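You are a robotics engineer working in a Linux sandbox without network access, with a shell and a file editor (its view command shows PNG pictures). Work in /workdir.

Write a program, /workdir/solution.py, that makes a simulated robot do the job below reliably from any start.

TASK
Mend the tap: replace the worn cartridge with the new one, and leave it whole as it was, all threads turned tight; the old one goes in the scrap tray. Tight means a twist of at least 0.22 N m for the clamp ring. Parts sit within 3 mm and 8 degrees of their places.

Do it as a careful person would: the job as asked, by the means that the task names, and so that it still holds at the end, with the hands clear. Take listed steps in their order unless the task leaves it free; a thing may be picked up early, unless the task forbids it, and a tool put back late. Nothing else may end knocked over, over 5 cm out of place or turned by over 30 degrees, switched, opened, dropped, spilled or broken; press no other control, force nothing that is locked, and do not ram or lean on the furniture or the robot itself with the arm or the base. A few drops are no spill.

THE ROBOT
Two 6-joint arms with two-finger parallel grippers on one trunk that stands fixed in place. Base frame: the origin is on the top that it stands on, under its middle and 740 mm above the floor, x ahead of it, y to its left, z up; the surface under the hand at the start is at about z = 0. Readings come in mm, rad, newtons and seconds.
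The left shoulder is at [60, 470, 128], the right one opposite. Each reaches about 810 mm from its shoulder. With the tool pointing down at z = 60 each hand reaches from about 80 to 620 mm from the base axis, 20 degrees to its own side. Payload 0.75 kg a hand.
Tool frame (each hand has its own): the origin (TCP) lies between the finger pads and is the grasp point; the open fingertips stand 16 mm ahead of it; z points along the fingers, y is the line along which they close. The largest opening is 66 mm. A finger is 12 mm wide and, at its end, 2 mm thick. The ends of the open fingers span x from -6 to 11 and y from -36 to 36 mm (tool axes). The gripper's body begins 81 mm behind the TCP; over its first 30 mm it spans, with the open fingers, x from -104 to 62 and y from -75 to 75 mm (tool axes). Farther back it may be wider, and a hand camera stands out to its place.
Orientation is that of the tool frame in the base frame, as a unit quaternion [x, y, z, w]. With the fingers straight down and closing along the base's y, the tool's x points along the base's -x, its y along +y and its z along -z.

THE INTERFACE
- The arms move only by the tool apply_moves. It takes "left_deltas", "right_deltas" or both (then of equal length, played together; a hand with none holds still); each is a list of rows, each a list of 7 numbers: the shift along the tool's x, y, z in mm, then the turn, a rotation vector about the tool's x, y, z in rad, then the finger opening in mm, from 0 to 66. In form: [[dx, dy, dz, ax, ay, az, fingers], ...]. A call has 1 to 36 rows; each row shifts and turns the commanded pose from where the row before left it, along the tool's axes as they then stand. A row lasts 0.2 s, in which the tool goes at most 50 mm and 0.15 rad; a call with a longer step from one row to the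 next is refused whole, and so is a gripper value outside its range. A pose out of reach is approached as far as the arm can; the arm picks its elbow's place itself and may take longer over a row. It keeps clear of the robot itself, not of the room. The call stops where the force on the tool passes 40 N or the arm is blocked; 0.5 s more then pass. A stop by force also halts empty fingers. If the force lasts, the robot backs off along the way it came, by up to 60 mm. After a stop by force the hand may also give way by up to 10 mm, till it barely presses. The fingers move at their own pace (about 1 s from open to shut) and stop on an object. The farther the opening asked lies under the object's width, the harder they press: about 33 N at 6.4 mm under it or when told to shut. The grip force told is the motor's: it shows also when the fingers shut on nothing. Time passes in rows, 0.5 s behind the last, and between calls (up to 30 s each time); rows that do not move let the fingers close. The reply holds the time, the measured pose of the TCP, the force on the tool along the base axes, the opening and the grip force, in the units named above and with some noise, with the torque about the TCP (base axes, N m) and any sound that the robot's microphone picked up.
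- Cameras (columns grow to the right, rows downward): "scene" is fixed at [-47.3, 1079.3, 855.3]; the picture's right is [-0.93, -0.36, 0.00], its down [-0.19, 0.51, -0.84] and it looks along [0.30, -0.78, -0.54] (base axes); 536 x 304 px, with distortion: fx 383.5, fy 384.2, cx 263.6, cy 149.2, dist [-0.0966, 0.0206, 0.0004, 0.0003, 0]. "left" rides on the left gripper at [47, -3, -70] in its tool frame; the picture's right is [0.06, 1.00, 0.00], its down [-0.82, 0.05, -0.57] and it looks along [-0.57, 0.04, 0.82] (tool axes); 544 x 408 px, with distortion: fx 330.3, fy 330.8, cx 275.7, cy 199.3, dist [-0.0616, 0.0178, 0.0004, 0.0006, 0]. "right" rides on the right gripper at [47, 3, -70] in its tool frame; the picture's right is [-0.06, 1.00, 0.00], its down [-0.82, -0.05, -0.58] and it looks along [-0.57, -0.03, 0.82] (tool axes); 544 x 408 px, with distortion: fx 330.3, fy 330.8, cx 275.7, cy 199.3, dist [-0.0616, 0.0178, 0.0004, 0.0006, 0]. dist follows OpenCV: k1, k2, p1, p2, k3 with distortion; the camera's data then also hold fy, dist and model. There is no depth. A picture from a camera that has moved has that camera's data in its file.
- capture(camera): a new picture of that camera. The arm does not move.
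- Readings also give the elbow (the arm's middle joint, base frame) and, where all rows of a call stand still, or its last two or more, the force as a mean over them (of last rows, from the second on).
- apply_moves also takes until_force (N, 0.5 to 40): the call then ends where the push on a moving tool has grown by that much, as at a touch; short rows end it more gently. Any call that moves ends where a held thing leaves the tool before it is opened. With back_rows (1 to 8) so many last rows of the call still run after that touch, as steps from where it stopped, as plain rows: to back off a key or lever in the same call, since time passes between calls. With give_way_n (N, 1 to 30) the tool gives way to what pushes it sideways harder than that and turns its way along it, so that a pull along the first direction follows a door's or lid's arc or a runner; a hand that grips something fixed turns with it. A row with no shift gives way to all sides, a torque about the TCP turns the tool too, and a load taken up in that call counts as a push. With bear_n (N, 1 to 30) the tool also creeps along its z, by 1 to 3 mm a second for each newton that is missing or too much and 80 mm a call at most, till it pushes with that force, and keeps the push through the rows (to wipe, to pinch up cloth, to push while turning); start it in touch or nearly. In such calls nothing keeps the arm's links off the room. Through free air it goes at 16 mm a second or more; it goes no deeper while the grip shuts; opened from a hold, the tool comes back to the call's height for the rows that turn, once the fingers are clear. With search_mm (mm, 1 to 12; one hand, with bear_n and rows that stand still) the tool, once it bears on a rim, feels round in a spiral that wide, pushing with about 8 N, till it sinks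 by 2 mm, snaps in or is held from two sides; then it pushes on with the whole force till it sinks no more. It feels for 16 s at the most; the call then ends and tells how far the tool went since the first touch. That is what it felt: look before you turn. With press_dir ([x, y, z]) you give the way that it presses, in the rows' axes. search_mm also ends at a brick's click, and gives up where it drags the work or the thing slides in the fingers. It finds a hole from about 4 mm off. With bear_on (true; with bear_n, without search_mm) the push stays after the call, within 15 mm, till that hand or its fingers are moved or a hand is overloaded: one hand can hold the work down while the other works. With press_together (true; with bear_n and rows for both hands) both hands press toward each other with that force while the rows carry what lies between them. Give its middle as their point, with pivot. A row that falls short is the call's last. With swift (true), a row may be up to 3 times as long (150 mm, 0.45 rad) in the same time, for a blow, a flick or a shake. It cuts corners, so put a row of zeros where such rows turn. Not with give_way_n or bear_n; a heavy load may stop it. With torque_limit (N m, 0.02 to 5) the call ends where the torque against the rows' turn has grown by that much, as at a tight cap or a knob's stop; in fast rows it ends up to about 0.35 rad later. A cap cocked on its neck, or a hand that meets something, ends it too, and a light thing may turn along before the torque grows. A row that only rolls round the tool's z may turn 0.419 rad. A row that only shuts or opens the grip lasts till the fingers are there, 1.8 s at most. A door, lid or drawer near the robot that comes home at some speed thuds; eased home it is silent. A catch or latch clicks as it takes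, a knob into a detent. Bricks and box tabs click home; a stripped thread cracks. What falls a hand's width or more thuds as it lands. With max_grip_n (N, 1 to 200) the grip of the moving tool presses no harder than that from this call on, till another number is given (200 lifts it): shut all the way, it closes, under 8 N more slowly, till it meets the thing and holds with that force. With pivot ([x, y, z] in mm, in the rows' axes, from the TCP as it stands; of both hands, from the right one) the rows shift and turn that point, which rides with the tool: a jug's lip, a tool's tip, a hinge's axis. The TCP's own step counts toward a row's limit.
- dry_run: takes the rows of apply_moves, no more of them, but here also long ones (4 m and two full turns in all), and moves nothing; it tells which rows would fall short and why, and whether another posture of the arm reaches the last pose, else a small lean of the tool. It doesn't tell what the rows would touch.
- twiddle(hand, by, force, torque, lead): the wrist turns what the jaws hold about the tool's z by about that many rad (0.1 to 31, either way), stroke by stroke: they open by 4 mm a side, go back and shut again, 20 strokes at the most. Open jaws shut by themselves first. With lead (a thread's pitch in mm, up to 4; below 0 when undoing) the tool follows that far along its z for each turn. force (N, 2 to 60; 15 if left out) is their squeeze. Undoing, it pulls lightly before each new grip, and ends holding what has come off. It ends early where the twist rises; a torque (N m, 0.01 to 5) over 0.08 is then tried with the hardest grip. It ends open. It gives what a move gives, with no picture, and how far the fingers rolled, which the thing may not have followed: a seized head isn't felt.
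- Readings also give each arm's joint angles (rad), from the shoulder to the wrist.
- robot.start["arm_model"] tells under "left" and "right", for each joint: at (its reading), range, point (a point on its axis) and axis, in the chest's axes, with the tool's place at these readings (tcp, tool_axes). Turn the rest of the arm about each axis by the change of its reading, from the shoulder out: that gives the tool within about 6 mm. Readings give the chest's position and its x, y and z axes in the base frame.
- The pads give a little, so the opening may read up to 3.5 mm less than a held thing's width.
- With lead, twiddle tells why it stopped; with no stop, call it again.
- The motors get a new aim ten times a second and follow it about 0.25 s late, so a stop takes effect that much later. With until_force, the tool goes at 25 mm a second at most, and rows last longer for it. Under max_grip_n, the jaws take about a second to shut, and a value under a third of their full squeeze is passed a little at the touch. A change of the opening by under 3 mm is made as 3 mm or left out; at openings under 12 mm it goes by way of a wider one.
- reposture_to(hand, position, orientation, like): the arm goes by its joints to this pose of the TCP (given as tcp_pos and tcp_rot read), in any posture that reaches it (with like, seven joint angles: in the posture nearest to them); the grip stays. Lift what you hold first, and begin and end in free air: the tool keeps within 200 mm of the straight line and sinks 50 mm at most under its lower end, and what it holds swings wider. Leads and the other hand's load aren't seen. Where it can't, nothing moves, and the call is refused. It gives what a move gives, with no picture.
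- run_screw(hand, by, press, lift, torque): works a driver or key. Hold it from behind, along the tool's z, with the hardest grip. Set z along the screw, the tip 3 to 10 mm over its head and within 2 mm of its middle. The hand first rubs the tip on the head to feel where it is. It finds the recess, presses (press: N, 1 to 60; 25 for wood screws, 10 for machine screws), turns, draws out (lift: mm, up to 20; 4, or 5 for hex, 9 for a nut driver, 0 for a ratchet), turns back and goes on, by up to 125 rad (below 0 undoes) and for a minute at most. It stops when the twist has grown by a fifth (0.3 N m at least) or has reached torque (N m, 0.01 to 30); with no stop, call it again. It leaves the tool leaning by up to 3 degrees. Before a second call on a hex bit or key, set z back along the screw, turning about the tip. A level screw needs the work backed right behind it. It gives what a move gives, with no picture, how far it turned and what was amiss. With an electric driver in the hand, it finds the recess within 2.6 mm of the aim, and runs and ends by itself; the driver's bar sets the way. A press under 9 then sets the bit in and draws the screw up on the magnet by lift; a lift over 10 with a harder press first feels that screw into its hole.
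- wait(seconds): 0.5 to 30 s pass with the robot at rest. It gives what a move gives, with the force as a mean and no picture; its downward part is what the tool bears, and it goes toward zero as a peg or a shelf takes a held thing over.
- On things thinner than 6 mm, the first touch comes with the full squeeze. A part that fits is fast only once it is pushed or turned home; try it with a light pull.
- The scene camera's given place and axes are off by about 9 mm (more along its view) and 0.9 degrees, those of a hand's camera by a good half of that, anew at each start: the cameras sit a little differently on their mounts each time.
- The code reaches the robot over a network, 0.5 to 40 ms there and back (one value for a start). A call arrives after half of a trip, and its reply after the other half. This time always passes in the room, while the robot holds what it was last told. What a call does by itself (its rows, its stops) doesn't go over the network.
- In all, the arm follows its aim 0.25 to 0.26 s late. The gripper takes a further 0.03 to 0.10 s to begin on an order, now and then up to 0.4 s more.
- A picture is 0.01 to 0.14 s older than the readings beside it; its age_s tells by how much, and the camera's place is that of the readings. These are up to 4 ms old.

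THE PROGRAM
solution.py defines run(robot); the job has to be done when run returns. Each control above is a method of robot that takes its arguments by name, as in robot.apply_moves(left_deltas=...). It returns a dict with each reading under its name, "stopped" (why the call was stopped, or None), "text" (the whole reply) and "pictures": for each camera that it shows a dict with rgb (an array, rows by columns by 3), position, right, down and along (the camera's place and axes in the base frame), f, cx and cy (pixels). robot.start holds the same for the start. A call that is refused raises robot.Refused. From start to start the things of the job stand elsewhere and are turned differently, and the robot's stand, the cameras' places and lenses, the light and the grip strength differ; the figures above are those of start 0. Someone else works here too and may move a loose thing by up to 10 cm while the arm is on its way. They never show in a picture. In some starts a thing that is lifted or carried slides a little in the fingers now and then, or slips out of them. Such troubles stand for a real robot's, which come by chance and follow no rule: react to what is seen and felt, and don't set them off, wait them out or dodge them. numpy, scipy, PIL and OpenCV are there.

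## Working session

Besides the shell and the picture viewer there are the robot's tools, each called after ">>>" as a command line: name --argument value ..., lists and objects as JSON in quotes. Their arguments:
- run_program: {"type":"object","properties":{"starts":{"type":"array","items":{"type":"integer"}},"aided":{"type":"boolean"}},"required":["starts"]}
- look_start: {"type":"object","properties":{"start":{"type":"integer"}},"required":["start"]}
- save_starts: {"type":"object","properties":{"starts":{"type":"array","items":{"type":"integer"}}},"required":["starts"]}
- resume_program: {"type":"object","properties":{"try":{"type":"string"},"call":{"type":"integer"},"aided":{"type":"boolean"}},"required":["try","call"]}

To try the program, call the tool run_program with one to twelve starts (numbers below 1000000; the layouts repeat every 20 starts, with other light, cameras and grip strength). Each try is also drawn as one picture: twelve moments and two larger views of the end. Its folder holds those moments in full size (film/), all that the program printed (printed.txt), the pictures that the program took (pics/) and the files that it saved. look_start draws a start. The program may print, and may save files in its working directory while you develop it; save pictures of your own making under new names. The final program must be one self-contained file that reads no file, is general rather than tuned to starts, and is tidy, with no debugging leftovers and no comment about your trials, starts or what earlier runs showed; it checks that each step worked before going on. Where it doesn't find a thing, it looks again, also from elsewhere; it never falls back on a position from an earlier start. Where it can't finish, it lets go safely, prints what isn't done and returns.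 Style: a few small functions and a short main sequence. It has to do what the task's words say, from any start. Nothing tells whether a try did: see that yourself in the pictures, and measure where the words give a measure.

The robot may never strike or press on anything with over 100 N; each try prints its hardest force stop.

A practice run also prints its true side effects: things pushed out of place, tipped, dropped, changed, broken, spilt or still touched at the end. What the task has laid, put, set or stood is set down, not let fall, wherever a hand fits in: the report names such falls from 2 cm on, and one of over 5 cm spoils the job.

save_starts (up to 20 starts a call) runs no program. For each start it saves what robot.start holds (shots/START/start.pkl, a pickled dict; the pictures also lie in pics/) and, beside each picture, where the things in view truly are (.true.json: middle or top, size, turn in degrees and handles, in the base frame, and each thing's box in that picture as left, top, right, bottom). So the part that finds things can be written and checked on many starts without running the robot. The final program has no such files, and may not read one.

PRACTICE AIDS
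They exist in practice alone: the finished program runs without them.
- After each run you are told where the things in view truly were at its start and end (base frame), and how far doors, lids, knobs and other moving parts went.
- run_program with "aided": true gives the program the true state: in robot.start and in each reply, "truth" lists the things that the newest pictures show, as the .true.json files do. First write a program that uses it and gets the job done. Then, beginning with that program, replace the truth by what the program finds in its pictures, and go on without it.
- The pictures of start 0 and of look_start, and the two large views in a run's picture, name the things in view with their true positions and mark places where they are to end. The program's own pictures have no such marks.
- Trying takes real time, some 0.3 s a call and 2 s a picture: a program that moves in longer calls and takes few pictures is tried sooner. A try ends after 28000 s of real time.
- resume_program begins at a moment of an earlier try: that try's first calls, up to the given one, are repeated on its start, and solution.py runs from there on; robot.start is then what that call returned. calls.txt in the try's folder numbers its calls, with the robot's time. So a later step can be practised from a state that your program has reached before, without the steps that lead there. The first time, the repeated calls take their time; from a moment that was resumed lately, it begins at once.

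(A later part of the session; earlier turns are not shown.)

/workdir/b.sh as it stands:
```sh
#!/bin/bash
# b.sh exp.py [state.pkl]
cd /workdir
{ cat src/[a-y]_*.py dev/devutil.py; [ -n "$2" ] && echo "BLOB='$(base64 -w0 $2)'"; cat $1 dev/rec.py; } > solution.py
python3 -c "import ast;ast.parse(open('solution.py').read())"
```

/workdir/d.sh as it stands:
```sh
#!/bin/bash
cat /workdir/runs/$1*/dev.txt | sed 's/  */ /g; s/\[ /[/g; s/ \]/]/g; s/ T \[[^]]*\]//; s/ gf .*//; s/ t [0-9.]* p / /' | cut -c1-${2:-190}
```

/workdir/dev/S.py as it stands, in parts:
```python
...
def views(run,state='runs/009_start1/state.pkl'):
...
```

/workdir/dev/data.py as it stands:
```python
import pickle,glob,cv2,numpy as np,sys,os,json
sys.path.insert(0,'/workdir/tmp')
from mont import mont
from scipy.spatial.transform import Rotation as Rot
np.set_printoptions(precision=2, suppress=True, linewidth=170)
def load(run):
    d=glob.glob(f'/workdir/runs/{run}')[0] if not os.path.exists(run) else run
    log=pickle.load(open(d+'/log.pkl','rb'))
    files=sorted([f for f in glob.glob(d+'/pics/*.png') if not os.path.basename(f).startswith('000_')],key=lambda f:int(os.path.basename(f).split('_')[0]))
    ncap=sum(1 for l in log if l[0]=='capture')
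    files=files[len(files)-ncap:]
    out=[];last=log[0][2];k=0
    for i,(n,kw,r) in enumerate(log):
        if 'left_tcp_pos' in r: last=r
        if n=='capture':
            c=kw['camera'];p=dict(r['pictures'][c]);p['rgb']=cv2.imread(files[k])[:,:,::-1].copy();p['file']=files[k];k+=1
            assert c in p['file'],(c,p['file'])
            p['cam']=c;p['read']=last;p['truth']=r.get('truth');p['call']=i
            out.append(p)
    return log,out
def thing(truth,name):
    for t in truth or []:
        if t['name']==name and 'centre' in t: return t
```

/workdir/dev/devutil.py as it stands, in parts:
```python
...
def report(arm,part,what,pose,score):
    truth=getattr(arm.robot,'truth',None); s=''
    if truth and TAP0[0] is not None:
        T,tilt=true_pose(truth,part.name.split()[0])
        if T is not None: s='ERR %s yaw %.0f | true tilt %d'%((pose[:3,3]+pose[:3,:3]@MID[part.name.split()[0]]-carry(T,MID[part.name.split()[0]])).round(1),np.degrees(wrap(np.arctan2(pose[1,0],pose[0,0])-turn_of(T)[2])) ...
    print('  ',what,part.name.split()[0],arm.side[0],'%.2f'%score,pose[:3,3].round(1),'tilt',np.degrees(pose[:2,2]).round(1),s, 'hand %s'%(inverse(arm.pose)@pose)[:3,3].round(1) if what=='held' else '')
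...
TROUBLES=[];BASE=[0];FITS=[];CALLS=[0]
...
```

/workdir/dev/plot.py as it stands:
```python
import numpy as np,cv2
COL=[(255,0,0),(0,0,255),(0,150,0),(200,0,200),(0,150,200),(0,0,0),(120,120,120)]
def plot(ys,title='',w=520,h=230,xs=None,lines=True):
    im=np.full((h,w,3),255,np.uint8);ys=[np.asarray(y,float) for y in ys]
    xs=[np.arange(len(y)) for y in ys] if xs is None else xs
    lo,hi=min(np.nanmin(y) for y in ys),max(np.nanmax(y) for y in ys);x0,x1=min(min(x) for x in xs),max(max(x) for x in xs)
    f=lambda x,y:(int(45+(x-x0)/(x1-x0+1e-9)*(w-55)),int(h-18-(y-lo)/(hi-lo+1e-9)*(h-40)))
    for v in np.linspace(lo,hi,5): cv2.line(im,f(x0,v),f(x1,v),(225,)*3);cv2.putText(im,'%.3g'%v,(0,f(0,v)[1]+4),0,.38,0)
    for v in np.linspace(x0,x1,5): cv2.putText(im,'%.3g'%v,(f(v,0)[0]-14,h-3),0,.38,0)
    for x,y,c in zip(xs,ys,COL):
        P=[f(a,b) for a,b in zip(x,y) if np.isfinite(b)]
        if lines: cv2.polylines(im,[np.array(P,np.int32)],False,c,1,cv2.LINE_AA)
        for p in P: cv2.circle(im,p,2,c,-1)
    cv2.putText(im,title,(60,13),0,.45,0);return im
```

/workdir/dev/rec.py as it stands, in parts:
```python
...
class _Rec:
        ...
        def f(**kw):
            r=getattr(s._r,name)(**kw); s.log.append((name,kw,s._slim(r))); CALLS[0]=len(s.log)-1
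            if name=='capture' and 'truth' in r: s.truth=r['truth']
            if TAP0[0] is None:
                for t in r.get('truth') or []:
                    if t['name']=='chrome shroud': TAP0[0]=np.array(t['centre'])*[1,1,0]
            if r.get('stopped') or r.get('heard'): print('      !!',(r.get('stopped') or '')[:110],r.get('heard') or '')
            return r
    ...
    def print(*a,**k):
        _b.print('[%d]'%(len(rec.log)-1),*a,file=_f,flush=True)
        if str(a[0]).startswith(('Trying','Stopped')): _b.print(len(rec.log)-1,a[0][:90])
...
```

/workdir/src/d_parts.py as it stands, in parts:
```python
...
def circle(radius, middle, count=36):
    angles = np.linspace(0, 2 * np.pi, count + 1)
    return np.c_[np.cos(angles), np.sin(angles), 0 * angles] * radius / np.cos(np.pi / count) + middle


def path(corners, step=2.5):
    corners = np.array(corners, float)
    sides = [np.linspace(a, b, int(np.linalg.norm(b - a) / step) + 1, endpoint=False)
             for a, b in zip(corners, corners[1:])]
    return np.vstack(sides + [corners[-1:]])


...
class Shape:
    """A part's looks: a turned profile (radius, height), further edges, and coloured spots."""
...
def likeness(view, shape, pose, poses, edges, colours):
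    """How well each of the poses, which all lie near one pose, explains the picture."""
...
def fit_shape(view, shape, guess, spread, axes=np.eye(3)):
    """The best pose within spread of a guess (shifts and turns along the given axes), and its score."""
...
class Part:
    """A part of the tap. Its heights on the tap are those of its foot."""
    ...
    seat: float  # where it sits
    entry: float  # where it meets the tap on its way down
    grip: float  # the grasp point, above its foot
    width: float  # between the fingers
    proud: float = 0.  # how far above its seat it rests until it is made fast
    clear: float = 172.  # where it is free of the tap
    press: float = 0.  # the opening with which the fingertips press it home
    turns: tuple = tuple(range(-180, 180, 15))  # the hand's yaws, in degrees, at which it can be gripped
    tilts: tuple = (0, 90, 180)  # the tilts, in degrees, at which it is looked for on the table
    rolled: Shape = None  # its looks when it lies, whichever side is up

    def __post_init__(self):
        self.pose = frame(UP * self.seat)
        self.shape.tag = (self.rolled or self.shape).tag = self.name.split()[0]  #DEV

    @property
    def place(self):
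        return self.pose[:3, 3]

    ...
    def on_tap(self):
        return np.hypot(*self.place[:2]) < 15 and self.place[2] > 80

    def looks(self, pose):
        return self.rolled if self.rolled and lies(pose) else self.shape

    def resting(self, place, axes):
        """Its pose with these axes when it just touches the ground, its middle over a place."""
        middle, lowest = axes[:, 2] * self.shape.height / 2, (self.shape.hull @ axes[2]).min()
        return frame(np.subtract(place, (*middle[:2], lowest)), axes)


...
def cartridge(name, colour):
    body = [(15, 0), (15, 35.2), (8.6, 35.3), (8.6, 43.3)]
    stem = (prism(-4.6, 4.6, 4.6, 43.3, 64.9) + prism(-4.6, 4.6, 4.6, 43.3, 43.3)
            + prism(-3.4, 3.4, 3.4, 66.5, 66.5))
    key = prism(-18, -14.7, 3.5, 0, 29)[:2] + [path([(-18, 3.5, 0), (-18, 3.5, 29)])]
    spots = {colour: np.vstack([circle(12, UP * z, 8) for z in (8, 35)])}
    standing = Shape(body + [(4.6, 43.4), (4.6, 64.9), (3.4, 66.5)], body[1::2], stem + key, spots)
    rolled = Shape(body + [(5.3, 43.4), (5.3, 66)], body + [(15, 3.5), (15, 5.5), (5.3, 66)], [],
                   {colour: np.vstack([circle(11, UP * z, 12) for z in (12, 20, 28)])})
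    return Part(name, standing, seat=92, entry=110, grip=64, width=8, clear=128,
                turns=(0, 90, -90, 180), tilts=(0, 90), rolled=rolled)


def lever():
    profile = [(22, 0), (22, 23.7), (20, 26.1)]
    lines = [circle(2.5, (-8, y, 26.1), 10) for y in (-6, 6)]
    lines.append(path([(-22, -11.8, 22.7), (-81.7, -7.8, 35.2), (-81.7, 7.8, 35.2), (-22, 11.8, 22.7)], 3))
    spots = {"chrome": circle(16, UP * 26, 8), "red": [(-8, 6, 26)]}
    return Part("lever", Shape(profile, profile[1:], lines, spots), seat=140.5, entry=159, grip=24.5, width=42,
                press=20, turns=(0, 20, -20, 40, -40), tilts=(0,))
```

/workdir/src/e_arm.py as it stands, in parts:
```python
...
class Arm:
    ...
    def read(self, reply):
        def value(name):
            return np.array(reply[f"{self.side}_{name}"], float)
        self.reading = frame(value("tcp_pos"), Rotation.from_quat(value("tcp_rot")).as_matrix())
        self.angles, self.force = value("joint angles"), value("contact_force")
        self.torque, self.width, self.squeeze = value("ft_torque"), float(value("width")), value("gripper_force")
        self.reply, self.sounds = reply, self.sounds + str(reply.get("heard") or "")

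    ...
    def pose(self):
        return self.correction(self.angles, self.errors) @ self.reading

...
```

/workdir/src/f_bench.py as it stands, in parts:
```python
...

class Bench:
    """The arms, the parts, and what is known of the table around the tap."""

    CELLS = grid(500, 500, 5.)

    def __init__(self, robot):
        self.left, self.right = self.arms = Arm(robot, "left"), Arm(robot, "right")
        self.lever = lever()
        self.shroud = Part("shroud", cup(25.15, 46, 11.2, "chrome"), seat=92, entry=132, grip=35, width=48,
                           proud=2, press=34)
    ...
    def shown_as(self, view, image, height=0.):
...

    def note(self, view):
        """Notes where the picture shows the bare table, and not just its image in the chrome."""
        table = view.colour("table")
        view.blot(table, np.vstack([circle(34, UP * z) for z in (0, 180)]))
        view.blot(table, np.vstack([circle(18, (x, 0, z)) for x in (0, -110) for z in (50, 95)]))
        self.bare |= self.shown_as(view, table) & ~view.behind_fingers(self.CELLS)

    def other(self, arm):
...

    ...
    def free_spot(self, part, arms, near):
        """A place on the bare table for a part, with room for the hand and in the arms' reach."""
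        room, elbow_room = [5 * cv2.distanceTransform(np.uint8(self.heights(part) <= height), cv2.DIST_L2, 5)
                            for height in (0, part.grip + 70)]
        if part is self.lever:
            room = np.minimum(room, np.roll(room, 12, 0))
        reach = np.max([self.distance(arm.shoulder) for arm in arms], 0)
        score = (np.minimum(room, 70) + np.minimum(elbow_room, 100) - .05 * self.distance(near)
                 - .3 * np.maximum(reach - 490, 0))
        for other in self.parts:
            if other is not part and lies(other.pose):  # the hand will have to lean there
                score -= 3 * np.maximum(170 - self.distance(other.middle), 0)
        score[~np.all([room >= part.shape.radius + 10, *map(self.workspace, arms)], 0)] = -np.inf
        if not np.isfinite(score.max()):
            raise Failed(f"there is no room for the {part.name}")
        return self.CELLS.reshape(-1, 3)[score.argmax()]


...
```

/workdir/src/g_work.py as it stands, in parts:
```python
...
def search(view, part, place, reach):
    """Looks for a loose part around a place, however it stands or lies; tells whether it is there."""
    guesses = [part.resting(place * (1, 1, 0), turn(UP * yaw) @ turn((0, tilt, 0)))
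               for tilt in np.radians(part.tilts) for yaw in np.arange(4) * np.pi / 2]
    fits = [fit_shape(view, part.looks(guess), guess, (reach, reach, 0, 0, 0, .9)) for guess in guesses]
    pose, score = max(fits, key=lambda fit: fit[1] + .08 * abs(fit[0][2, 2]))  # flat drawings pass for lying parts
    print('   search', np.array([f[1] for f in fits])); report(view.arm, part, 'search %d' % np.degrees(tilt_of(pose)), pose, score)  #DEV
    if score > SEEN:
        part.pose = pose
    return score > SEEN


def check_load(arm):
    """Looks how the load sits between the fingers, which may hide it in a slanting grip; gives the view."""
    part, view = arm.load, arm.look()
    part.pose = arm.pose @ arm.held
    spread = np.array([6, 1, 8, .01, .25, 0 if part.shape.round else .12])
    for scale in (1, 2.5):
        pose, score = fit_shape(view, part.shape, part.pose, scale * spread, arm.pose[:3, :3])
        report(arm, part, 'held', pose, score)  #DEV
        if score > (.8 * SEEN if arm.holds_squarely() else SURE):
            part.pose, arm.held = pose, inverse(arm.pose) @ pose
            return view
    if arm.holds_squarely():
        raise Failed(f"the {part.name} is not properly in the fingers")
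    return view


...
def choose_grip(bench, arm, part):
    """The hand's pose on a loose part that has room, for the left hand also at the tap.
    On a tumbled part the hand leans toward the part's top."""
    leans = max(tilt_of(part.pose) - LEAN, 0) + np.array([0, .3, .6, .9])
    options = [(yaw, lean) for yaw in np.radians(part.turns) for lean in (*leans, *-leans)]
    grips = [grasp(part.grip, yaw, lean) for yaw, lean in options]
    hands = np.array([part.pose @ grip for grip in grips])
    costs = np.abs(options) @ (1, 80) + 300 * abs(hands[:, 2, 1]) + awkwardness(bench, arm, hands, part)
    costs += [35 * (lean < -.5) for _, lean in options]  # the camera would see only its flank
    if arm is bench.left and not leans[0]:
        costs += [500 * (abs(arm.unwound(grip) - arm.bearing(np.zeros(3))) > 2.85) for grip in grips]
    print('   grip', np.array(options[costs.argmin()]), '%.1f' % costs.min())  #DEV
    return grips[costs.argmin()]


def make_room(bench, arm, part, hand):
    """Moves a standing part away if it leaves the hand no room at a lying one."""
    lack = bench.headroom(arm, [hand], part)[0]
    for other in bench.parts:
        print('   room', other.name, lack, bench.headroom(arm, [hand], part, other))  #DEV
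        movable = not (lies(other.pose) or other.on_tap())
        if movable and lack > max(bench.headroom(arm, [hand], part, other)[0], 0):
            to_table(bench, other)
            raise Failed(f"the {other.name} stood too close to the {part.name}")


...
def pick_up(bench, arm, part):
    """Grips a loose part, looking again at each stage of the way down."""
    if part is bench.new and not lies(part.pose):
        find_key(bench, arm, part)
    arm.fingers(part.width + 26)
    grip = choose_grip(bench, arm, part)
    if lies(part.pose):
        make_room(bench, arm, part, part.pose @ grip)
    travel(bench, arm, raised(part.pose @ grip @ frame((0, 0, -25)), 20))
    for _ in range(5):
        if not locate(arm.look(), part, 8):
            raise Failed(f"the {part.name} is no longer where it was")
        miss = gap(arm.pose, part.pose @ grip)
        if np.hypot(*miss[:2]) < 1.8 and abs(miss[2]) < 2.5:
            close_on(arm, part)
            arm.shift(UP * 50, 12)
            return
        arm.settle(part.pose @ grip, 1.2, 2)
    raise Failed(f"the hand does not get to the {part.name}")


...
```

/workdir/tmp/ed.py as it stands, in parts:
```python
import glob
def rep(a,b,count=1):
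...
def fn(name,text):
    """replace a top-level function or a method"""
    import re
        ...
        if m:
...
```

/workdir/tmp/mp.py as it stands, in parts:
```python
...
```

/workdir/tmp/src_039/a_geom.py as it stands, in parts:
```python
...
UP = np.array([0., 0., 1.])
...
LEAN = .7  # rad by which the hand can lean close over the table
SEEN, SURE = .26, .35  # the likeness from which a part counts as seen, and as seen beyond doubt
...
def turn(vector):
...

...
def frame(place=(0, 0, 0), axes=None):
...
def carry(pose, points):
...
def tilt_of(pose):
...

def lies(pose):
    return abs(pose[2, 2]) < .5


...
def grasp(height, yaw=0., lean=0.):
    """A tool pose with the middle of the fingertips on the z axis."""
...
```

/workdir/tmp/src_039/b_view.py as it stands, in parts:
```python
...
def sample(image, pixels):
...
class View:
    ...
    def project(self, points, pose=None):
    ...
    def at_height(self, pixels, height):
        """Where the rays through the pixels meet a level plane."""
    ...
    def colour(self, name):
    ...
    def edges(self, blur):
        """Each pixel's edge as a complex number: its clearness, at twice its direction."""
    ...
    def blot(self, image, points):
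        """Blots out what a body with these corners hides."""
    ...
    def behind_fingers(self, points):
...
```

```bash
cd /workdir/tmp && cp -r ../src src_048 && cat > e91.py <<'E'
from ed import *
rep('''def lies(pose):
    return abs(pose[2, 2]) < .5
''','''def stands(pose):
    return pose[2, 2] > .5


def lies(pose):
    return abs(pose[2, 2]) < .5
''')
rep('''    tilts: tuple = (0, 90, 180)  # the tilts, in degrees, at which it is looked for on the table
    rolled: Shape = None  # its looks when it lies, whichever side is up
''','''    rests: tuple = ((0, 0), (90, 0), (180, 0))  # the tilts and rolls, in degrees, at which it can come to rest
    tumbled: Shape = None  # its looks when it does not stand, whichever side is up
''')
rep("(self.rolled or self.shape)","(self.tumbled or self.shape)")
rep("return self.rolled if self.rolled and lies(pose) else self.shape","return self.shape if stands(pose) else self.tumbled or self.shape")
rep('''    rolled = Shape(body + [(5.3, 43.4), (5.3, 66)], body + [(15, 3.5), (15, 5.5), (5.3, 66)], [],
                   {colour''','''    tumbled = Shape(body + [(5.3, 43.4), (5.3, 66)], body + [(15, 3.5), (15, 5.5), (5.3, 66)], [],
                    {colour''')
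rep("tilts=(0, 90), rolled=rolled)","rests=((0, 0), (90, 0)), tumbled=tumbled)")
fn('lever','''
def lever():
    profile = [(22, 0), (22, 23.7), (20, 26.1)]
    dots = [circle(2.5, (-8, y, 26.1), 10) for y in (-6, 6)]
    handle = path([(-22, -11.8, 22.7), (-81.7, -7.8, 35.2), (-81.7, 7.8, 35.2), (-22, 11.8, 22.7)], 3)
    standing = Shape(profile, profile[1:], dots + [handle], {"chrome": circle(16, UP * 26, 8), "red": [(-8, 6, 26)]})
    tumbled = Shape(profile, profile + [(11.2, 0)], [handle, handle - UP * 6.6], {"chrome": circle(16, UP * 6, 24)})
    return Part("lever", standing, seat=140.5, entry=159, grip=24.5, width=42, press=20,
                turns=(0, 20, -20, 40, -40), rests=((0, 0), (90, 100), (90, -100), (174.5, 0)), tumbled=tumbled)
''')
rep('''turn(UP * yaw) @ turn((0, tilt, 0)))
               for tilt in np.radians(part.tilts) for''','''turn(UP * yaw) @ turn((0, tilt, 0)) @ turn(UP * roll))
               for tilt, roll in np.radians(part.rests) for''')
rep('''    leans = max(tilt_of(part.pose) - LEAN, 0) + np.array([0, .3, .6, .9])
    options = [(yaw, lean) for yaw in np.radians(part.turns) for lean in (*leans, *-leans)]
    grips = [grasp(part.grip, yaw, lean) for yaw, lean in options]
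''','''    height, turns, least = part.grip, part.turns, 0
    if part is bench.lever and not stands(part.pose):  # one finger goes under the handle, about which it rolls
        height, turns, least = 14, (80, 90, 100, -80, -90, -100), 1.42
    leans = max(tilt_of(part.pose) - LEAN, least) + np.array([0, .3, .6, .9])
    options = [(yaw, lean) for yaw in np.radians(turns) for lean in (*leans, *-leans)]
    grips = [grasp(height, yaw, lean) for yaw, lean in options]
''')
rep('''leaves the hand no room at a lying one''','''leaves the hand no room at a tumbled one''')
rep('''        movable = not (lies(other.pose) or other.on_tap())''','''        movable = stands(other.pose) and not other.on_tap()''')
rep('''    if lies(part.pose):
        make_room''','''    if not stands(part.pose):
        make_room''')
rep("if part is bench.new and not lies(part.pose):","if part is bench.new and stands(part.pose):")
rep("if other is not part and lies(other.pose):","if other is not part and not stands(other.pose):")
E
python3 e91.py; cd ..; grep -n "rolled\|tilts" src/*.py; cat > tmp/lv2.py <<'E'
import sys;sys.path.insert(0,'/workdir/dev')
from S import *
from multiprocessing import Pool
V=views('049_start3052','runs/049_start3052/state.pkl')
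W=views('048_start3052','runs/048_start3052/state.pkl')
for k in W:
    if 404<k<500 or k in (380,): V[k]=W[k]
def one(k):
    v=V[k]; part=lever()
    place=v.at_height([(272,150)],0)[0]; reach=120
    if k<20: place=np.array([-30,290,0]); reach=35
    guesses = [part.resting(place * (1, 1, 0), turn(UP * yaw) @ turn((0, tilt, 0)) @ turn(UP * roll))
               for tilt, roll in np.radians(part.rests) for yaw in np.arange(4) * np.pi / 2]
    fits = [fit_shape(v, part.looks(g), g, (reach, reach, 0, 0, 0, .9)) for g in guesses]
    s=np.array([f[1] for f in fits])
    return k,place[:2].round(),s.reshape(4,4).max(1),fits[s.argmax()][0][:2,3].round()
import time;t=time.time()
with Pool(6) as P:
    for r in P.map(one,list(V)): print(*r)
print(time.time()-t)
E
nproc; OMP_NUM_THREADS=1 python3 tmp/lv2.py
```

```text
src/d_parts.py:125:    rests: tuple = ((0, 0), (90, 0), (180, 0))  # the tilts and rolls, in degrees, at which it can come to rest
2
2 [-30 290] [0.03 0.15 0.16 0.25] [-36. 284.]
6 [-30 290] [0.05 0.26 0.27 0.46] [-37. 283.]
8 [-30 290] [0.09 0.26 0.21 0.49] [-36. 284.]
10 [-30 290] [-0.    0.2   0.25  0.37] [-37. 284.]
12 [-30 290] [0.01 0.18 0.2  0.42] [-37. 284.]
380 [ 13. 133.] [0.54 0.37 0.27 0.3 ] [-29. 128.]
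405 [33.  5.] [0.1  0.33 0.34 0.3 ] [ 5. -5.]
407 [-69.   0.] [0.06 0.51 0.49 0.29] [-97. -14.]
409 [  27. -101.] [0.19 0.29 0.32 0.33] [-6. -6.]
411 [ 34. 110.] [0.05 0.28 0.26 0.3 ] [71.  4.]
413 [137.   8.] [0.18 0.29 0.25 0.25] [242.  96.]
415 [ -69. -100.] [0.13 0.32 0.34 0.31] [ -88. -215.]
417 [-70. 103.] [0.07 0.37 0.23 0.25] [-31.  -0.]
419 [129. 112.] [0.06 0.42 0.34 0.29] [ 63. 217.]
421 [-157.  -42.] [-0.01  0.35  0.33  0.19] [-48.  -6.]
423 [-19. 198.] [0.2  0.34 0.33 0.52] [-36. 283.]
425 [203.  79.] [0.03 0.36 0.37 0.31] [275. -10.]
427 [-160.   66.] [0.02 0.13 0.21 0.02] [-96. 180.]
429 [ 81. 204.] [0.07 0.37 0.27 0.42] [-35. 283.]
431 [-157. -149.] [0.15 0.34 0.26 0.36] [-188. -265.]
433 [-148.  164.] [0.21 0.22 0.21 0.33] [-36. 281.]
435 [220. 175.] [0.14 0.29 0.29 0.29] [146. 169.]
437 [ 29. 315.] [0.11 0.35 0.36 0.54] [-36. 285.]
439 [137. 319.] [0.05 0.41 0.43 0.33] [245. 356.]
441 [279. 273.] [0.1  0.27 0.35 0.19] [218. 396.]
446 [ 76. 415.] [0.14 0.25 0.29 0.23] [146. 481.]
448 [176. 439.] [0.12 0.36 0.31 0.26] [311. 442.]
450 [-29. 462.] [0.16 0.28 0.38 0.33] [ 83. 458.]
452 [276. 385.] [0.13 0.31 0.44 0.26] [235. 362.]
454 [ 57. 520.] [0.06 0.28 0.29 0.26] [153. 466.]
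456 [261. 487.] [0.13 0.36 0.27 0.27] [396. 497.]
461 [ -14. -315.] [0.15 0.23 0.24 0.2 ] [ -85. -301.]
463 [ -17. -421.] [0.1  0.02 0.11 0.13] [ -49. -496.]
465 [-120. -265.] [0.14 0.21 0.12 0.29] [-127. -154.]
467 [  84. -353.] [-0.09  0.05  0.17  0.09] [ 122. -247.]
469 [ -20. -209.] [0.14 0.34 0.28 0.3 ] [ -38. -320.]
471 [  86. -250.] [-0.04  0.16  0.16  0.12] [  56. -366.]
473 [-110. -368.] [0.12 0.22 0.28 0.23] [ -97. -243.]
475 [  62. -469.] [-0.02  0.21  0.11  0.17] [ -23. -542.]
477 [-117. -160.] [0.15 0.2  0.33 0.19] [ -83. -295.]
479 [  79. -133.] [0.04 0.25 0.29 0.23] [ -4. -41.]
481 [ 175. -316.] [-0.02  0.13  0.15  0.15] [ 119. -439.]
483 [ -26. -104.] [0.1  0.46 0.5  0.36] [-27.  -7.]
485 [ 176. -421.] [-0.06  0.09  0.02  0.03] [  90. -494.]
487 [ 154. -223.] [-0.04  0.16  0.16  0.12] [ 202. -115.]
489 [-121.  -64.] [0.08 0.32 0.34 0.27] [-25. -39.]
491 [ 258. -353.] [-0.04  0.14  0.2   0.12] [ 316. -258.]
493 [ 202. -531.] [0.11 0.22 0.25 0.12] [ 273. -644.]
495 [ 284. -480.] [-0.08  0.13  0.15  0.06] [ 406. -412.]
314.77642369270325
```

```bash
cd /workdir && cat > dev/e15.py <<'E'
VERB=True
_bring=bring
def bring(bench,step,part):
    if part is bench.lever: part.pose=frame((-36,284,0))
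    TROUBLES.extend([0]*7)
    _bring(bench,step,part)
E
cd tmp; cat > e92.py <<'E'
from ed import *
rep('''    tumbled = Shape(profile, profile + [(11.2, 0)], [handle, handle - UP * 6.6], {"chrome": circle(16, UP * 6, 24)})
''','''    around = np.vstack([circle(30, 0, 9)[:, ::-1] + (-65, 0, 28), (34, 0, 13), (-95, 0, 33)])
    tumbled = Shape(profile, profile + [(11.2, 0)], [handle, handle - UP * 6.6],
                    {"chrome": circle(16, UP * 6, 24), "table": around})
''')
E
python3 e92.py; cd ..
./b.sh dev/e15.py runs/048_start3052/keep_375.pkl
```

```text
(no output)
```

>>> resume_program --try "048_start3052" --call 402 --aided true

```text
start 3052: the program ran to its end; ended at 936 s after 102 calls; force stops 0; side effects: none; picture: runs/050_start3052/film.png
truly, at the start (base frame, mm): new cartridge middle [72.0, 73.0, 33.0], turned -47.0 degrees; tap lever middle [270.0, 100.0, 157.0], turned -90.0 degrees; chrome shroud middle [300.0, 100.0, 115.0], turned -90.0 degrees; scrap tray top [166.0, -186.0, 4.0], turned -70.0 degrees; leaflet middle [466.0, 373.0, 133.0], turned -82.0 degrees; scrap tray middle [166.0, -186.0, 13.0], turned -70.0 degrees
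truly, at the end (base frame, mm): tap lever middle [270.0, 100.0, 157.0], turned -89.0 degrees; chrome shroud middle [300.0, 100.0, 115.0], turned 129.0 degrees; worn cartridge middle [166.0, -186.0, 37.0], turned -89.0 degrees; scrap tray top [166.0, -186.0, 4.0], turned -70.0 degrees; scrap tray middle [166.0, -186.0, 13.0], turned -70.0 degrees; leaflet middle [466.0, 373.0, 133.0], turned -82.0 degrees
```

```bash
cd /workdir && ./d.sh 050 170 | head -70
```

```text
[0] KEEP 375
[0] BRING lever to_tap
[2] locate lever l 0.14 [-29.6 280.8 -0.] tilt [-0. -0.] ERR [6.7 -3.6 5.] yaw -179 | true tilt 174 
[2] search [0.14 0.03 0.02 0.03 0.19 0.25 0.31 0.31 0.27 0.28 0.24 0.31 0.17 0.31 0.51 0.17]
[2] search 174 lever l 0.51 [-36.1 284.2 27.9] tilt [-5. 2.3] ERR [-0.9 1.3 -0.2] yaw 180 | true tilt 174 
[4] search [0.12 0.05 0.05 0.06 0.19 0.18 0.21 0.22 0.2 0.19 0.16 0.18 0.22 0.3 0.51 0.2]
[4] search 174 lever l 0.51 [-36. 283. 27.9] tilt [-5. 2.2] ERR [-0.9 -0.2 -0.2] yaw 180 | true tilt 174 
[5] grip [1.4 2.35] 217.4
[5] room lever -9.128684123874738 [-9.13]
[5] room shroud -9.128684123874738 [-9.13]
[5] room ring -9.128684123874738 [-9.13]
[5] room worn cartridge -9.128684123874738 [-9.13]
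[5] room new cartridge -9.128684123874738 [-9.13]
[7] locate lever l 0.41 [-37.5 282.7 27.2] tilt [-5. 2.2] ERR [-2.4 -0.7 -0.9] yaw -180 | true tilt 174 
[9] settle 2 [-1.06 0.39 -0.72] [0.14 0.11 0.03]
[10] locate lever l 0.32 [-37. 283.6 27.1] tilt [-5.1 2.2] ERR [-2. 0. -0.9] yaw -179 | true tilt 174 
[12] held lever l 0.20 [-36.7 282.9 18.7] tilt [-4. 11.4] ERR [-2. 2.7 -7.5] yaw 180 | true tilt 174 hand [5.1 -0.9 11.7]
[12] held lever l 0.22 [-37.1 283.6 18.1] tilt [-3. 12.2] ERR [-1.9 4.1 -8.2] yaw 179 | true tilt 174 hand [5.2 -0.4 12.5]
[15] held lever l 0.37 [-32.7 143.9 99.] tilt [-11.5 -56.1] ERR [0.5 6.4 -0.7] yaw -108 | true tilt 92 hand [-6. -0.3 3.]
[15] ground table 0 87
[17] held lever l 0.36 [-26.2 141.1 48.7] tilt [-9.6 -56.4] ERR [-1.4 5.7 -3.] yaw -111 | true tilt 94 hand [-6.5 0.2 5.]
[17] ground table 0 65
[18] settle 1 [-0.73 2.11 -0.32] [0.22 0.41 0.23]
[19] lower l [-27.92 139.3 36.9] tilt [-39.52 5.67] yaw 81.2 F [0.4 0.1 4.7] w 43.2
[20] lower l [-27.2 138.65 34.03] tilt [-39.65 5.74] yaw 81.2 F [1.5 -0.1 4.2] w 43.2
[21] lower l [-27.62 138.88 31.91] tilt [-39.68 5.55] yaw 81.3 F [1.6 -0.8 3.8] w 43.2
[22] lower l [-26.87 138.51 29.57] tilt [-39.96 5.63] yaw 81.8 F [1.2 0.2 6.7] w 42.9
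[23] lower l [-26.54 138.12 27.45] tilt [-40.35 5.57] yaw 81.6 F [2.2 0.1 7.9] w 42.9
[24] lower l [-25.52 137.54 26.31] tilt [-40.65 5.39] yaw 81.4 F [0.6 3.3 11.8] w 42.9
[26] held lever l 0.28 [-26. 139.1 16.7] tilt [-7.8 -56.8] ERR [-0.8 4.4 -6.2] yaw -92 | true tilt 90 hand [-6.9 0.3 6.4]
[26] held lever l 0.31 [-25.2 133.8 11.] tilt [-11.7 -53.6] ERR [-1. 0.6 -7.4] yaw -93 | true tilt 90 hand [-6.8 -1.2 14.1]
[31] search [0.08 0. -0.16 0.03 0.15 0.35 0.25 0.42 0.23 0.33 0.18 0.26 0.15 0.14 0.34 0.15]
[31] search 90 lever l 0.42 [-20.7 134.1 22.1] tilt [-8.6 -56.6] ERR [5.4 -0.2 -0.1] yaw -91 | true tilt 90 
[33] search [0.09 0.01 -0. -0. 0.13 0.18 0.14 0.44 0.16 0.25 0.14 0.17 0.15 0.15 0.26 0.17]
[33] search 89 lever l 0.44 [-27.6 134. 22.1] tilt [-7.4 -56.8] ERR [-1.2 -1.1 -0.1] yaw -89 | true tilt 90 
[34] grip [1.4 1.42] 115.0
[34] room lever -14.036743718377721 [-14.04]
[34] room shroud -14.036743718377721 [-14.04]
[34] room ring -14.036743718377721 [-14.04]
[34] room worn cartridge -14.036743718377721 [-14.04]
[34] room new cartridge -14.036743718377721 [-14.04]
[36] locate lever l 0.43 [-27.5 134.8 21.3] tilt [-7.6 -56.8] ERR [-1.1 -0.1 -0.9] yaw -90 | true tilt 90 
[38] settle 2 [-0.82 -0.26 0.25] [0.06 0.17 -0.04]
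[39] locate lever l 0.28 [-27.7 135. 21.7] tilt [-7.6 -56.8] ERR [-1.3 0.1 -0.5] yaw -90 | true tilt 90 
[41] held lever l 0.28 [-26.9 134.7 21.7] tilt [-8.1 -56.7] ERR [-1.7 0. -0.3] yaw -89 | true tilt 90 hand [-2.3 0.1 8.]
[41] held lever l 0.23 [-27.4 135.8 19.5] tilt [-8. -56.7] ERR [-2.2 1. -2.3] yaw -89 | true tilt 90 hand [-3. 0.8 10.4]
[44] held lever l 0.49 [-29. 130.9 92.6] tilt [-7.3 -35.2] ERR [-1. 0. -1.5] yaw -3 | true tilt 39 hand [-2.5 0. 8.5]
[44] ground table 0 36
[46] held lever l 0.50 [-26.7 137.4 41.8] tilt [-6.2 -37.2] ERR [-1.5 0.9 -1.] yaw -4 | true tilt 41 hand [-2.3 0.1 8.]
[46] ground table 0 13
[47] settle 1 [-1.31 1.7 -1.61] [0. 0.17 0.2]
[48] lower l [-25.73 140.27 28.67] tilt [-39.16 6.99] yaw 80.4 F [1.1 0.7 4.1] w 42.6
[49] lower l [-25.31 139.9 25.92] tilt [-39.27 6.9] yaw 80.4 F [1.6 -0.7 3.7] w 42.6
[50] lower l [-25.82 139.85 22.79] tilt [-39.3 6.97] yaw 80.2 F [2. -0.4 4.1] w 42.6
[51] lower l [-25.69 139.81 21.32] tilt [-39.49 7.14] yaw 80.2 F [0.3 0. 6.5] w 42.6
[52] lower l [-24.08 139.13 19.16] tilt [-39.78 6.74] yaw 80.7 F [0.5 1.8 8.] w 42.0
[54] held lever l 0.27 [-22.8 134.3 10.5] tilt [-9.5 -32.2] ERR [-0.3 -1.5 -5.4] yaw -0 | true tilt 38 hand [-2.1 -2. 9.6]
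[54] held lever l 0.25 [-23.8 133.2 8.1] tilt [-9.4 -31.3] ERR [-1.3 -2.3 -7.5] yaw -1 | true tilt 38 hand [-2.7 -1.2 12.2]
[59] search [0.55 0.55 0.11 0.16 0.16 0.35 0.24 0.24 0.19 0.31 0.23 0.23 0.18 0.14 0.28 0.28]
[59] search 0 lever l 0.55 [-32.5 133.1 -0.] tilt [0. -0.] ERR [-1.2 -0.5 -0.] yaw 0 | true tilt 0 
[61] search [0.62 0.63 0.17 0.21 0.24 0.18 0.2 0.24 0.17 0.2 0.21 0.09 0.16 0.17 0.17 0.24]
[61] search 0 lever l 0.63 [-32.5 132.8 0.] tilt [-0. -0.] ERR [-1. -0.9 -0.] yaw 0 | true tilt 0 
[62] grip [0. 0.] 0.0
[64] locate lever l 0.52 [-32.8 133.7 0.1] tilt [-0. -0.] ERR [-1.5 0.1 0.1] yaw -0 | true tilt 0 
[66] settle 2 [0.01 0.18 0.65] [-0.07 0.07 0.06]
[67] locate lever l 0.52 [-32.8 133.7 -0.] tilt [-0. 0.] ERR [-1.5 0. -0.] yaw 0 | true tilt 0 
[69] held lever l 0.45 [-33.2 133.6 -0.2] tilt [0.2 0.2] ERR [-1.1 0.3 -0.1] yaw -1 | true tilt 0 hand [2.8 -0.2 23.6]
[72] held lever l 0.50 [-4.7 3.4 189.1] tilt [-0.4 0.1] ERR [0.2 -0.3 -0.1] yaw 0 | true tilt 1 hand [3. -0. 23.4]
[76] settle 4 [0.46 0.57 0.35] [-0.25 -0.2 -0.2]
[77] wobble l [2.96 -0.25 176.52] tilt [0.46 -0.56] yaw 0.2 F [1.5 -2.5 4.5] w 42.0
```

```bash
cd /workdir && python3 tmp/mp.py 4 .7 - 050_start3052:7,10,12,26,31,33,36,39,41,46,54,59
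```

```text
(no output)
```

View /workdir/tmp/a.png

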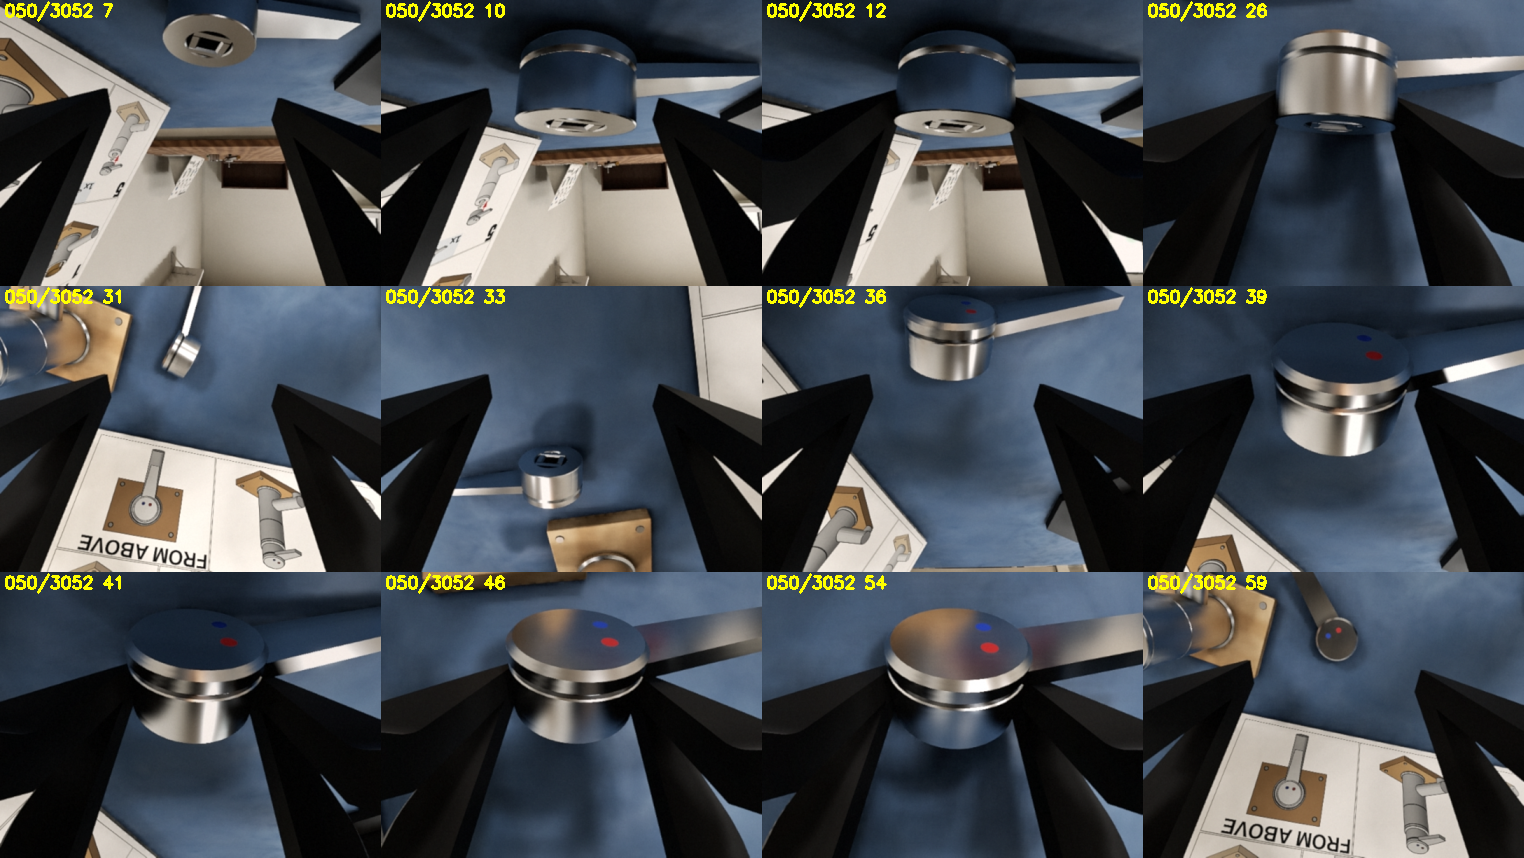

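```bash
cd /workdir && cat > tmp/lv3.py <<'E'
import sys;sys.path.insert(0,'/workdir/dev')
from S import *
F=fits('050_start3052'); L=lever()
V=views('050_start3052','runs/050_start3052/state.pkl')
G={}
for f in F:
    if f['call'] in (7,10,12,36,39,41) and f['call'] not in G: G[f['call']]=f['guess']
G[31]=G[33]=G[36]
data=[]
for k,g in G.items():
    v=V[k]; p,sc=fit_shape(v,L.tumbled,g,(4,4,2,.02,.02,.1)); data.append((k,v,p,v.edges(.8),{n:v.colour(n) for n in('chrome','table')}))
    tint=[np.nan_to_num(sample(data[-1][4][n],v.project(carry(p,s[np.argsort(s@p[2,:3])[-13:]])))).mean() for n,s in L.tumbled.spots.items()]
    print(k,'%.2f'%sc,p[:3,3],np.array(tint))
def rim(r,z):
    s=Shape(L.tumbled.profile,[(r,z)],[],{'one':[(0,0,0)]}); return np.array([likeness(v,s,p,p[None],e,{'one':np.ones(e.shape)})[0] for k,v,p,e,c in data])
for r in (22,):
  for z in [0,.5,1]+list(np.arange(16,25,.5)): print(r,z,rim(r,z),'%.2f'%rim(r,z).mean())
for r,z in ((20,26.1),(19.5,26.1),(20.5,26.1),(21.3,0),(11.2,0)): print(r,z,rim(r,z),'%.2f'%rim(r,z).mean())
pickle.dump({k:p for k,v,p,e,c in data},open('/workdir/tmp/lvp.pkl','wb'))
E
python3 tmp/lv3.py
```

```text
7 0.41 [-37.44 282.75  27.11] [0.77 0.67]
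10 0.34 [-37.23 283.24  27.35] [0.53 0.42]
12 0.35 [-36.98 283.38  26.77] [0.54 0.49]
36 0.42 [-27.55 134.85  21.3 ] [1.  0.5]
39 0.31 [-27.47 135.14  21.58] [1.   0.25]
41 0.32 [-26.75 134.76  21.4 ] [1.   0.33]
31 0.42 [-23.9  134.82  23.7 ] [1.  0.5]
33 0.45 [-27.75 133.03  21.01] [0.68 0.67]
22 0 [0.51 0.42 0.25 0.34 0.39 0.33 0.26 0.33] 0.36
22 0.5 [0.25 0.19 0.07 0.2  0.25 0.22 0.19 0.19] 0.20
22 1 [0.2  0.16 0.03 0.13 0.21 0.1  0.12 0.17] 0.14
22 16.0 [0.15 0.1  0.1  0.05 0.11 0.06 0.04 0.15] 0.09
22 16.5 [0.15 0.12 0.17 0.07 0.14 0.11 0.07 0.15] 0.12
22 17.0 [0.19 0.17 0.16 0.12 0.26 0.18 0.19 0.21] 0.18
22 17.5 [0.2  0.22 0.11 0.19 0.31 0.24 0.26 0.24] 0.22
22 18.0 [0.18 0.14 0.01 0.26 0.24 0.12 0.24 0.19] 0.17
22 18.5 [0.15 0.07 0.03 0.11 0.36 0.25 0.07 0.14] 0.15
22 19.0 [0.14 0.12 0.15 0.13 0.23 0.11 0.11 0.17] 0.14
22 19.5 [0.15 0.2  0.19 0.25 0.26 0.13 0.22 0.26] 0.21
22 20.0 [0.16 0.36 0.14 0.16 0.21 0.19 0.2  0.29] 0.21
22 20.5 [0.15 0.19 0.08 0.1  0.14 0.05 0.13 0.23] 0.13
22 21.0 [0.15 0.14 0.08 0.06 0.09 0.04 0.07 0.16] 0.10
22 21.5 [0.14 0.1  0.04 0.05 0.1  0.04 0.05 0.16] 0.08
22 22.0 [0.14 0.11 0.06 0.06 0.1  0.03 0.04 0.15] 0.09
22 22.5 [0.16 0.12 0.07 0.04 0.1  0.01 0.04 0.18] 0.09
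22 23.0 [0.16 0.15 0.09 0.07 0.13 0.05 0.09 0.22] 0.12
22 23.5 [0.16 0.23 0.2  0.19 0.27 0.2  0.17 0.31] 0.21
22 24.0 [0.14 0.3  0.28 0.21 0.32 0.28 0.25 0.38] 0.27
22 24.5 [0.14 0.3  0.1  0.12 0.18 0.11 0.19 0.34] 0.19
20 26.1 [0.2  0.32 0.09 0.41 0.46 0.37 0.17 0.36] 0.30
19.5 26.1 [0.24 0.19 0.09 0.27 0.22 0.2  0.13 0.22] 0.20
20.5 26.1 [0.17 0.19 0.08 0.34 0.22 0.14 0.17 0.25] 0.19
21.3 0 [0.26 0.34 0.18 0.13 0.23 0.09 0.13 0.28] 0.21
11.2 0 [0.25 0.17 0.15 0.13 0.23 0.09 0.13 0.29] 0.18
```

```bash
cd /workdir/tmp && cat > e93.py <<'E'
from ed import *
rep('''    around = np.vstack([circle(30, 0, 9)[:, ::-1] + (-65, 0, 28), (34, 0, 13), (-95, 0, 33)])
    tumbled = Shape(profile, profile + [(11.2, 0)], [handle, handle - UP * 6.6],
                    {"chrome": circle(16, UP * 6, 24), "table": around})
''','''    tumbled = Shape(profile, profile + [(11.2, 0), (22, 17.5), (22, 19.7)], [handle, handle - UP * 6.6],
                    {"chrome": circle(16, UP * 6, 24)})
''')
rep('''    standing = Shape(profile, profile[1:], dots + [handle], {"chrome": circle(16, UP * 26, 8), "red": [(-8, 6, 26)]})
''','''    standing = Shape(profile, profile[1:], dots + [handle],
                     {"chrome": circle(16, UP * 26, 8), "red": [(-8, 6, 26)]})
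''')
fn('note','''
    def note(self, view):
        self.bare |= self.shown_as(view, bare_table(view)) & ~view.behind_fingers(self.CELLS)
''')
rep('''class Bench:
''','''def bare_table(view):
    """Where the picture shows the bare table, and not just its image in the tap's chrome."""
    table = view.colour("table")
    view.blot(table, np.vstack([circle(34, UP * z) for z in (0, 180)]))
    view.blot(table, np.vstack([circle(18, (x, 0, z)) for x in (0, -110) for z in (50, 95)]))
    return table


class Bench:
''')
fn('search','''
def astray(view, part, pose):
    """How much it counts against a loose part's pose that no table or tray shows around it."""
    body = np.zeros_like(view.red)
    view.blot(body, carry(pose, part.shape.hull))
    around = cv2.dilate(np.uint8(np.isnan(body)), np.ones((15, 15))) > np.isnan(body)
    ground = (bare_table(view) + view.colour("red"))[around] > 0
    return max(.35 - ground.sum() / (ground.size + 1), 0)


def search(view, part, place, reach):
    """Looks for a loose part around a place, however it stands or lies; tells whether it is there."""
    guesses = [part.resting(place * (1, 1, 0), turn(UP * yaw) @ turn((0, tilt, 0)) @ turn(UP * roll))
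               for tilt, roll in np.radians(part.rests) for yaw in np.arange(4) * np.pi / 2]
    fits = [fit_shape(view, part.looks(guess), guess, (reach, reach, 0, 0, 0, .9)) for guess in guesses]
    fits = [(pose, score - astray(view, part, pose)) for pose, score in fits]
    pose, score = max(fits, key=lambda fit: fit[1] - .08 * lies(fit[0]))  # much passes for a lying part
    print('   search', np.array([f[1] for f in fits])); report(view.arm, part, 'search %d' % np.degrees(tilt_of(pose)), pose, score)  #DEV
    if score > SEEN:
        part.pose = pose
    return score > SEEN
''')
rep("fit_shape(view, part.shape, part.pose, scale * spread","fit_shape(view, part.looks(part.pose), part.pose, scale * spread")
E
python3 e93.py; cd ..; python3 - <<'E'
s=open('tmp/lv2.py').read()
s=s.replace("s=np.array([f[1] for f in fits])","s=np.array([f[1]-astray(v,part,f[0]) for f in fits])").replace("Pool(6)","Pool(2)")
s=s.replace("def one(k):","U=views('050_start3052','runs/050_start3052/state.pkl')\nfor k in (31,59): V[k+1000]=U[k]\ndef one(k):")
open('tmp/lv2.py','w').write(s)
E
OMP_NUM_THREADS=1 python3 tmp/lv2.py | awk '{print}' | grep -E "0\.(2[3-9]|[3-9])"
```

```text
2 [-30 290] [0.03 0.15 0.15 0.25] [-36. 284.]
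6 [-30 290] [0.05 0.25 0.19 0.46] [-37. 283.]
8 [-30 290] [0.09 0.22 0.23 0.48] [-36. 284.]
10 [-30 290] [-0.    0.17  0.23  0.38] [-37. 284.]
12 [-30 290] [0.01 0.17 0.17 0.41] [-37. 284.]
380 [ 13. 133.] [0.54 0.05 0.21 0.29] [-29. 128.]
409 [  27. -101.] [0.17 0.   0.23 0.14] [ -8. -53.]
411 [ 34. 110.] [0.05 0.28 0.19 0.29] [75. -2.]
413 [137.   8.] [0.03 0.19 0.25 0.18] [118.  65.]
415 [ -69. -100.] [0.13 0.32 0.33 0.22] [ -83. -213.]
417 [-70. 103.] [0.07 0.29 0.17 0.22] [-52.  49.]
419 [129. 112.] [-0.15  0.44  0.27  0.27] [ 57. 217.]
421 [-157.  -42.] [-0.01  0.26  0.15  0.11] [-261.  -82.]
423 [-19. 198.] [0.2  0.26 0.27 0.45] [-36. 283.]
425 [203.  79.] [-0.13  0.3   0.37  0.25] [141.  66.]
429 [ 81. 204.] [0.07 0.34 0.27 0.41] [-35. 283.]
431 [-157. -149.] [0.15 0.31 0.23 0.22] [-193. -248.]
433 [-148.  164.] [0.16 0.24 0.2  0.37] [-36. 281.]
437 [ 29. 315.] [0.11 0.27 0.34 0.54] [-36. 285.]
439 [137. 319.] [-0.26  0.33  0.29  0.19] [ 78. 291.]
441 [279. 273.] [-0.25 -0.09 -0.04 -0.16] [218. 396.]
446 [ 76. 415.] [-0.11  0.24  0.27  0.22] [146. 481.]
450 [-29. 462.] [0.14 0.29 0.24 0.25] [-143.  494.]
454 [ 57. 520.] [0.06 0.26 0.25 0.23] [168. 455.]
461 [ -14. -315.] [0.15 0.18 0.29 0.11] [ -86. -304.]
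463 [ -17. -421.] [0.1  0.03 0.18 0.23] [  34. -321.]
469 [ -20. -209.] [0.14 0.27 0.29 0.15] [ -83. -294.]
473 [-110. -368.] [0.12 0.18 0.28 0.1 ] [ -97. -480.]
477 [-117. -160.] [0.15 0.19 0.33 0.16] [ -82. -295.]
479 [  79. -133.] [0.04 0.24 0.29 0.25] [ -4. -51.]
483 [ -26. -104.] [0.1  0.14 0.3  0.  ] [-18. -47.]
489 [-121.  -64.] [0.08 0.27 0.3  0.24] [ -61. -190.]
1031 [ 11. 148.] [0.11 0.44 0.27 0.32] [-24. 134.]
1059 [ 13. 147.] [0.56 0.32 0.29 0.31] [-33. 133.]
```

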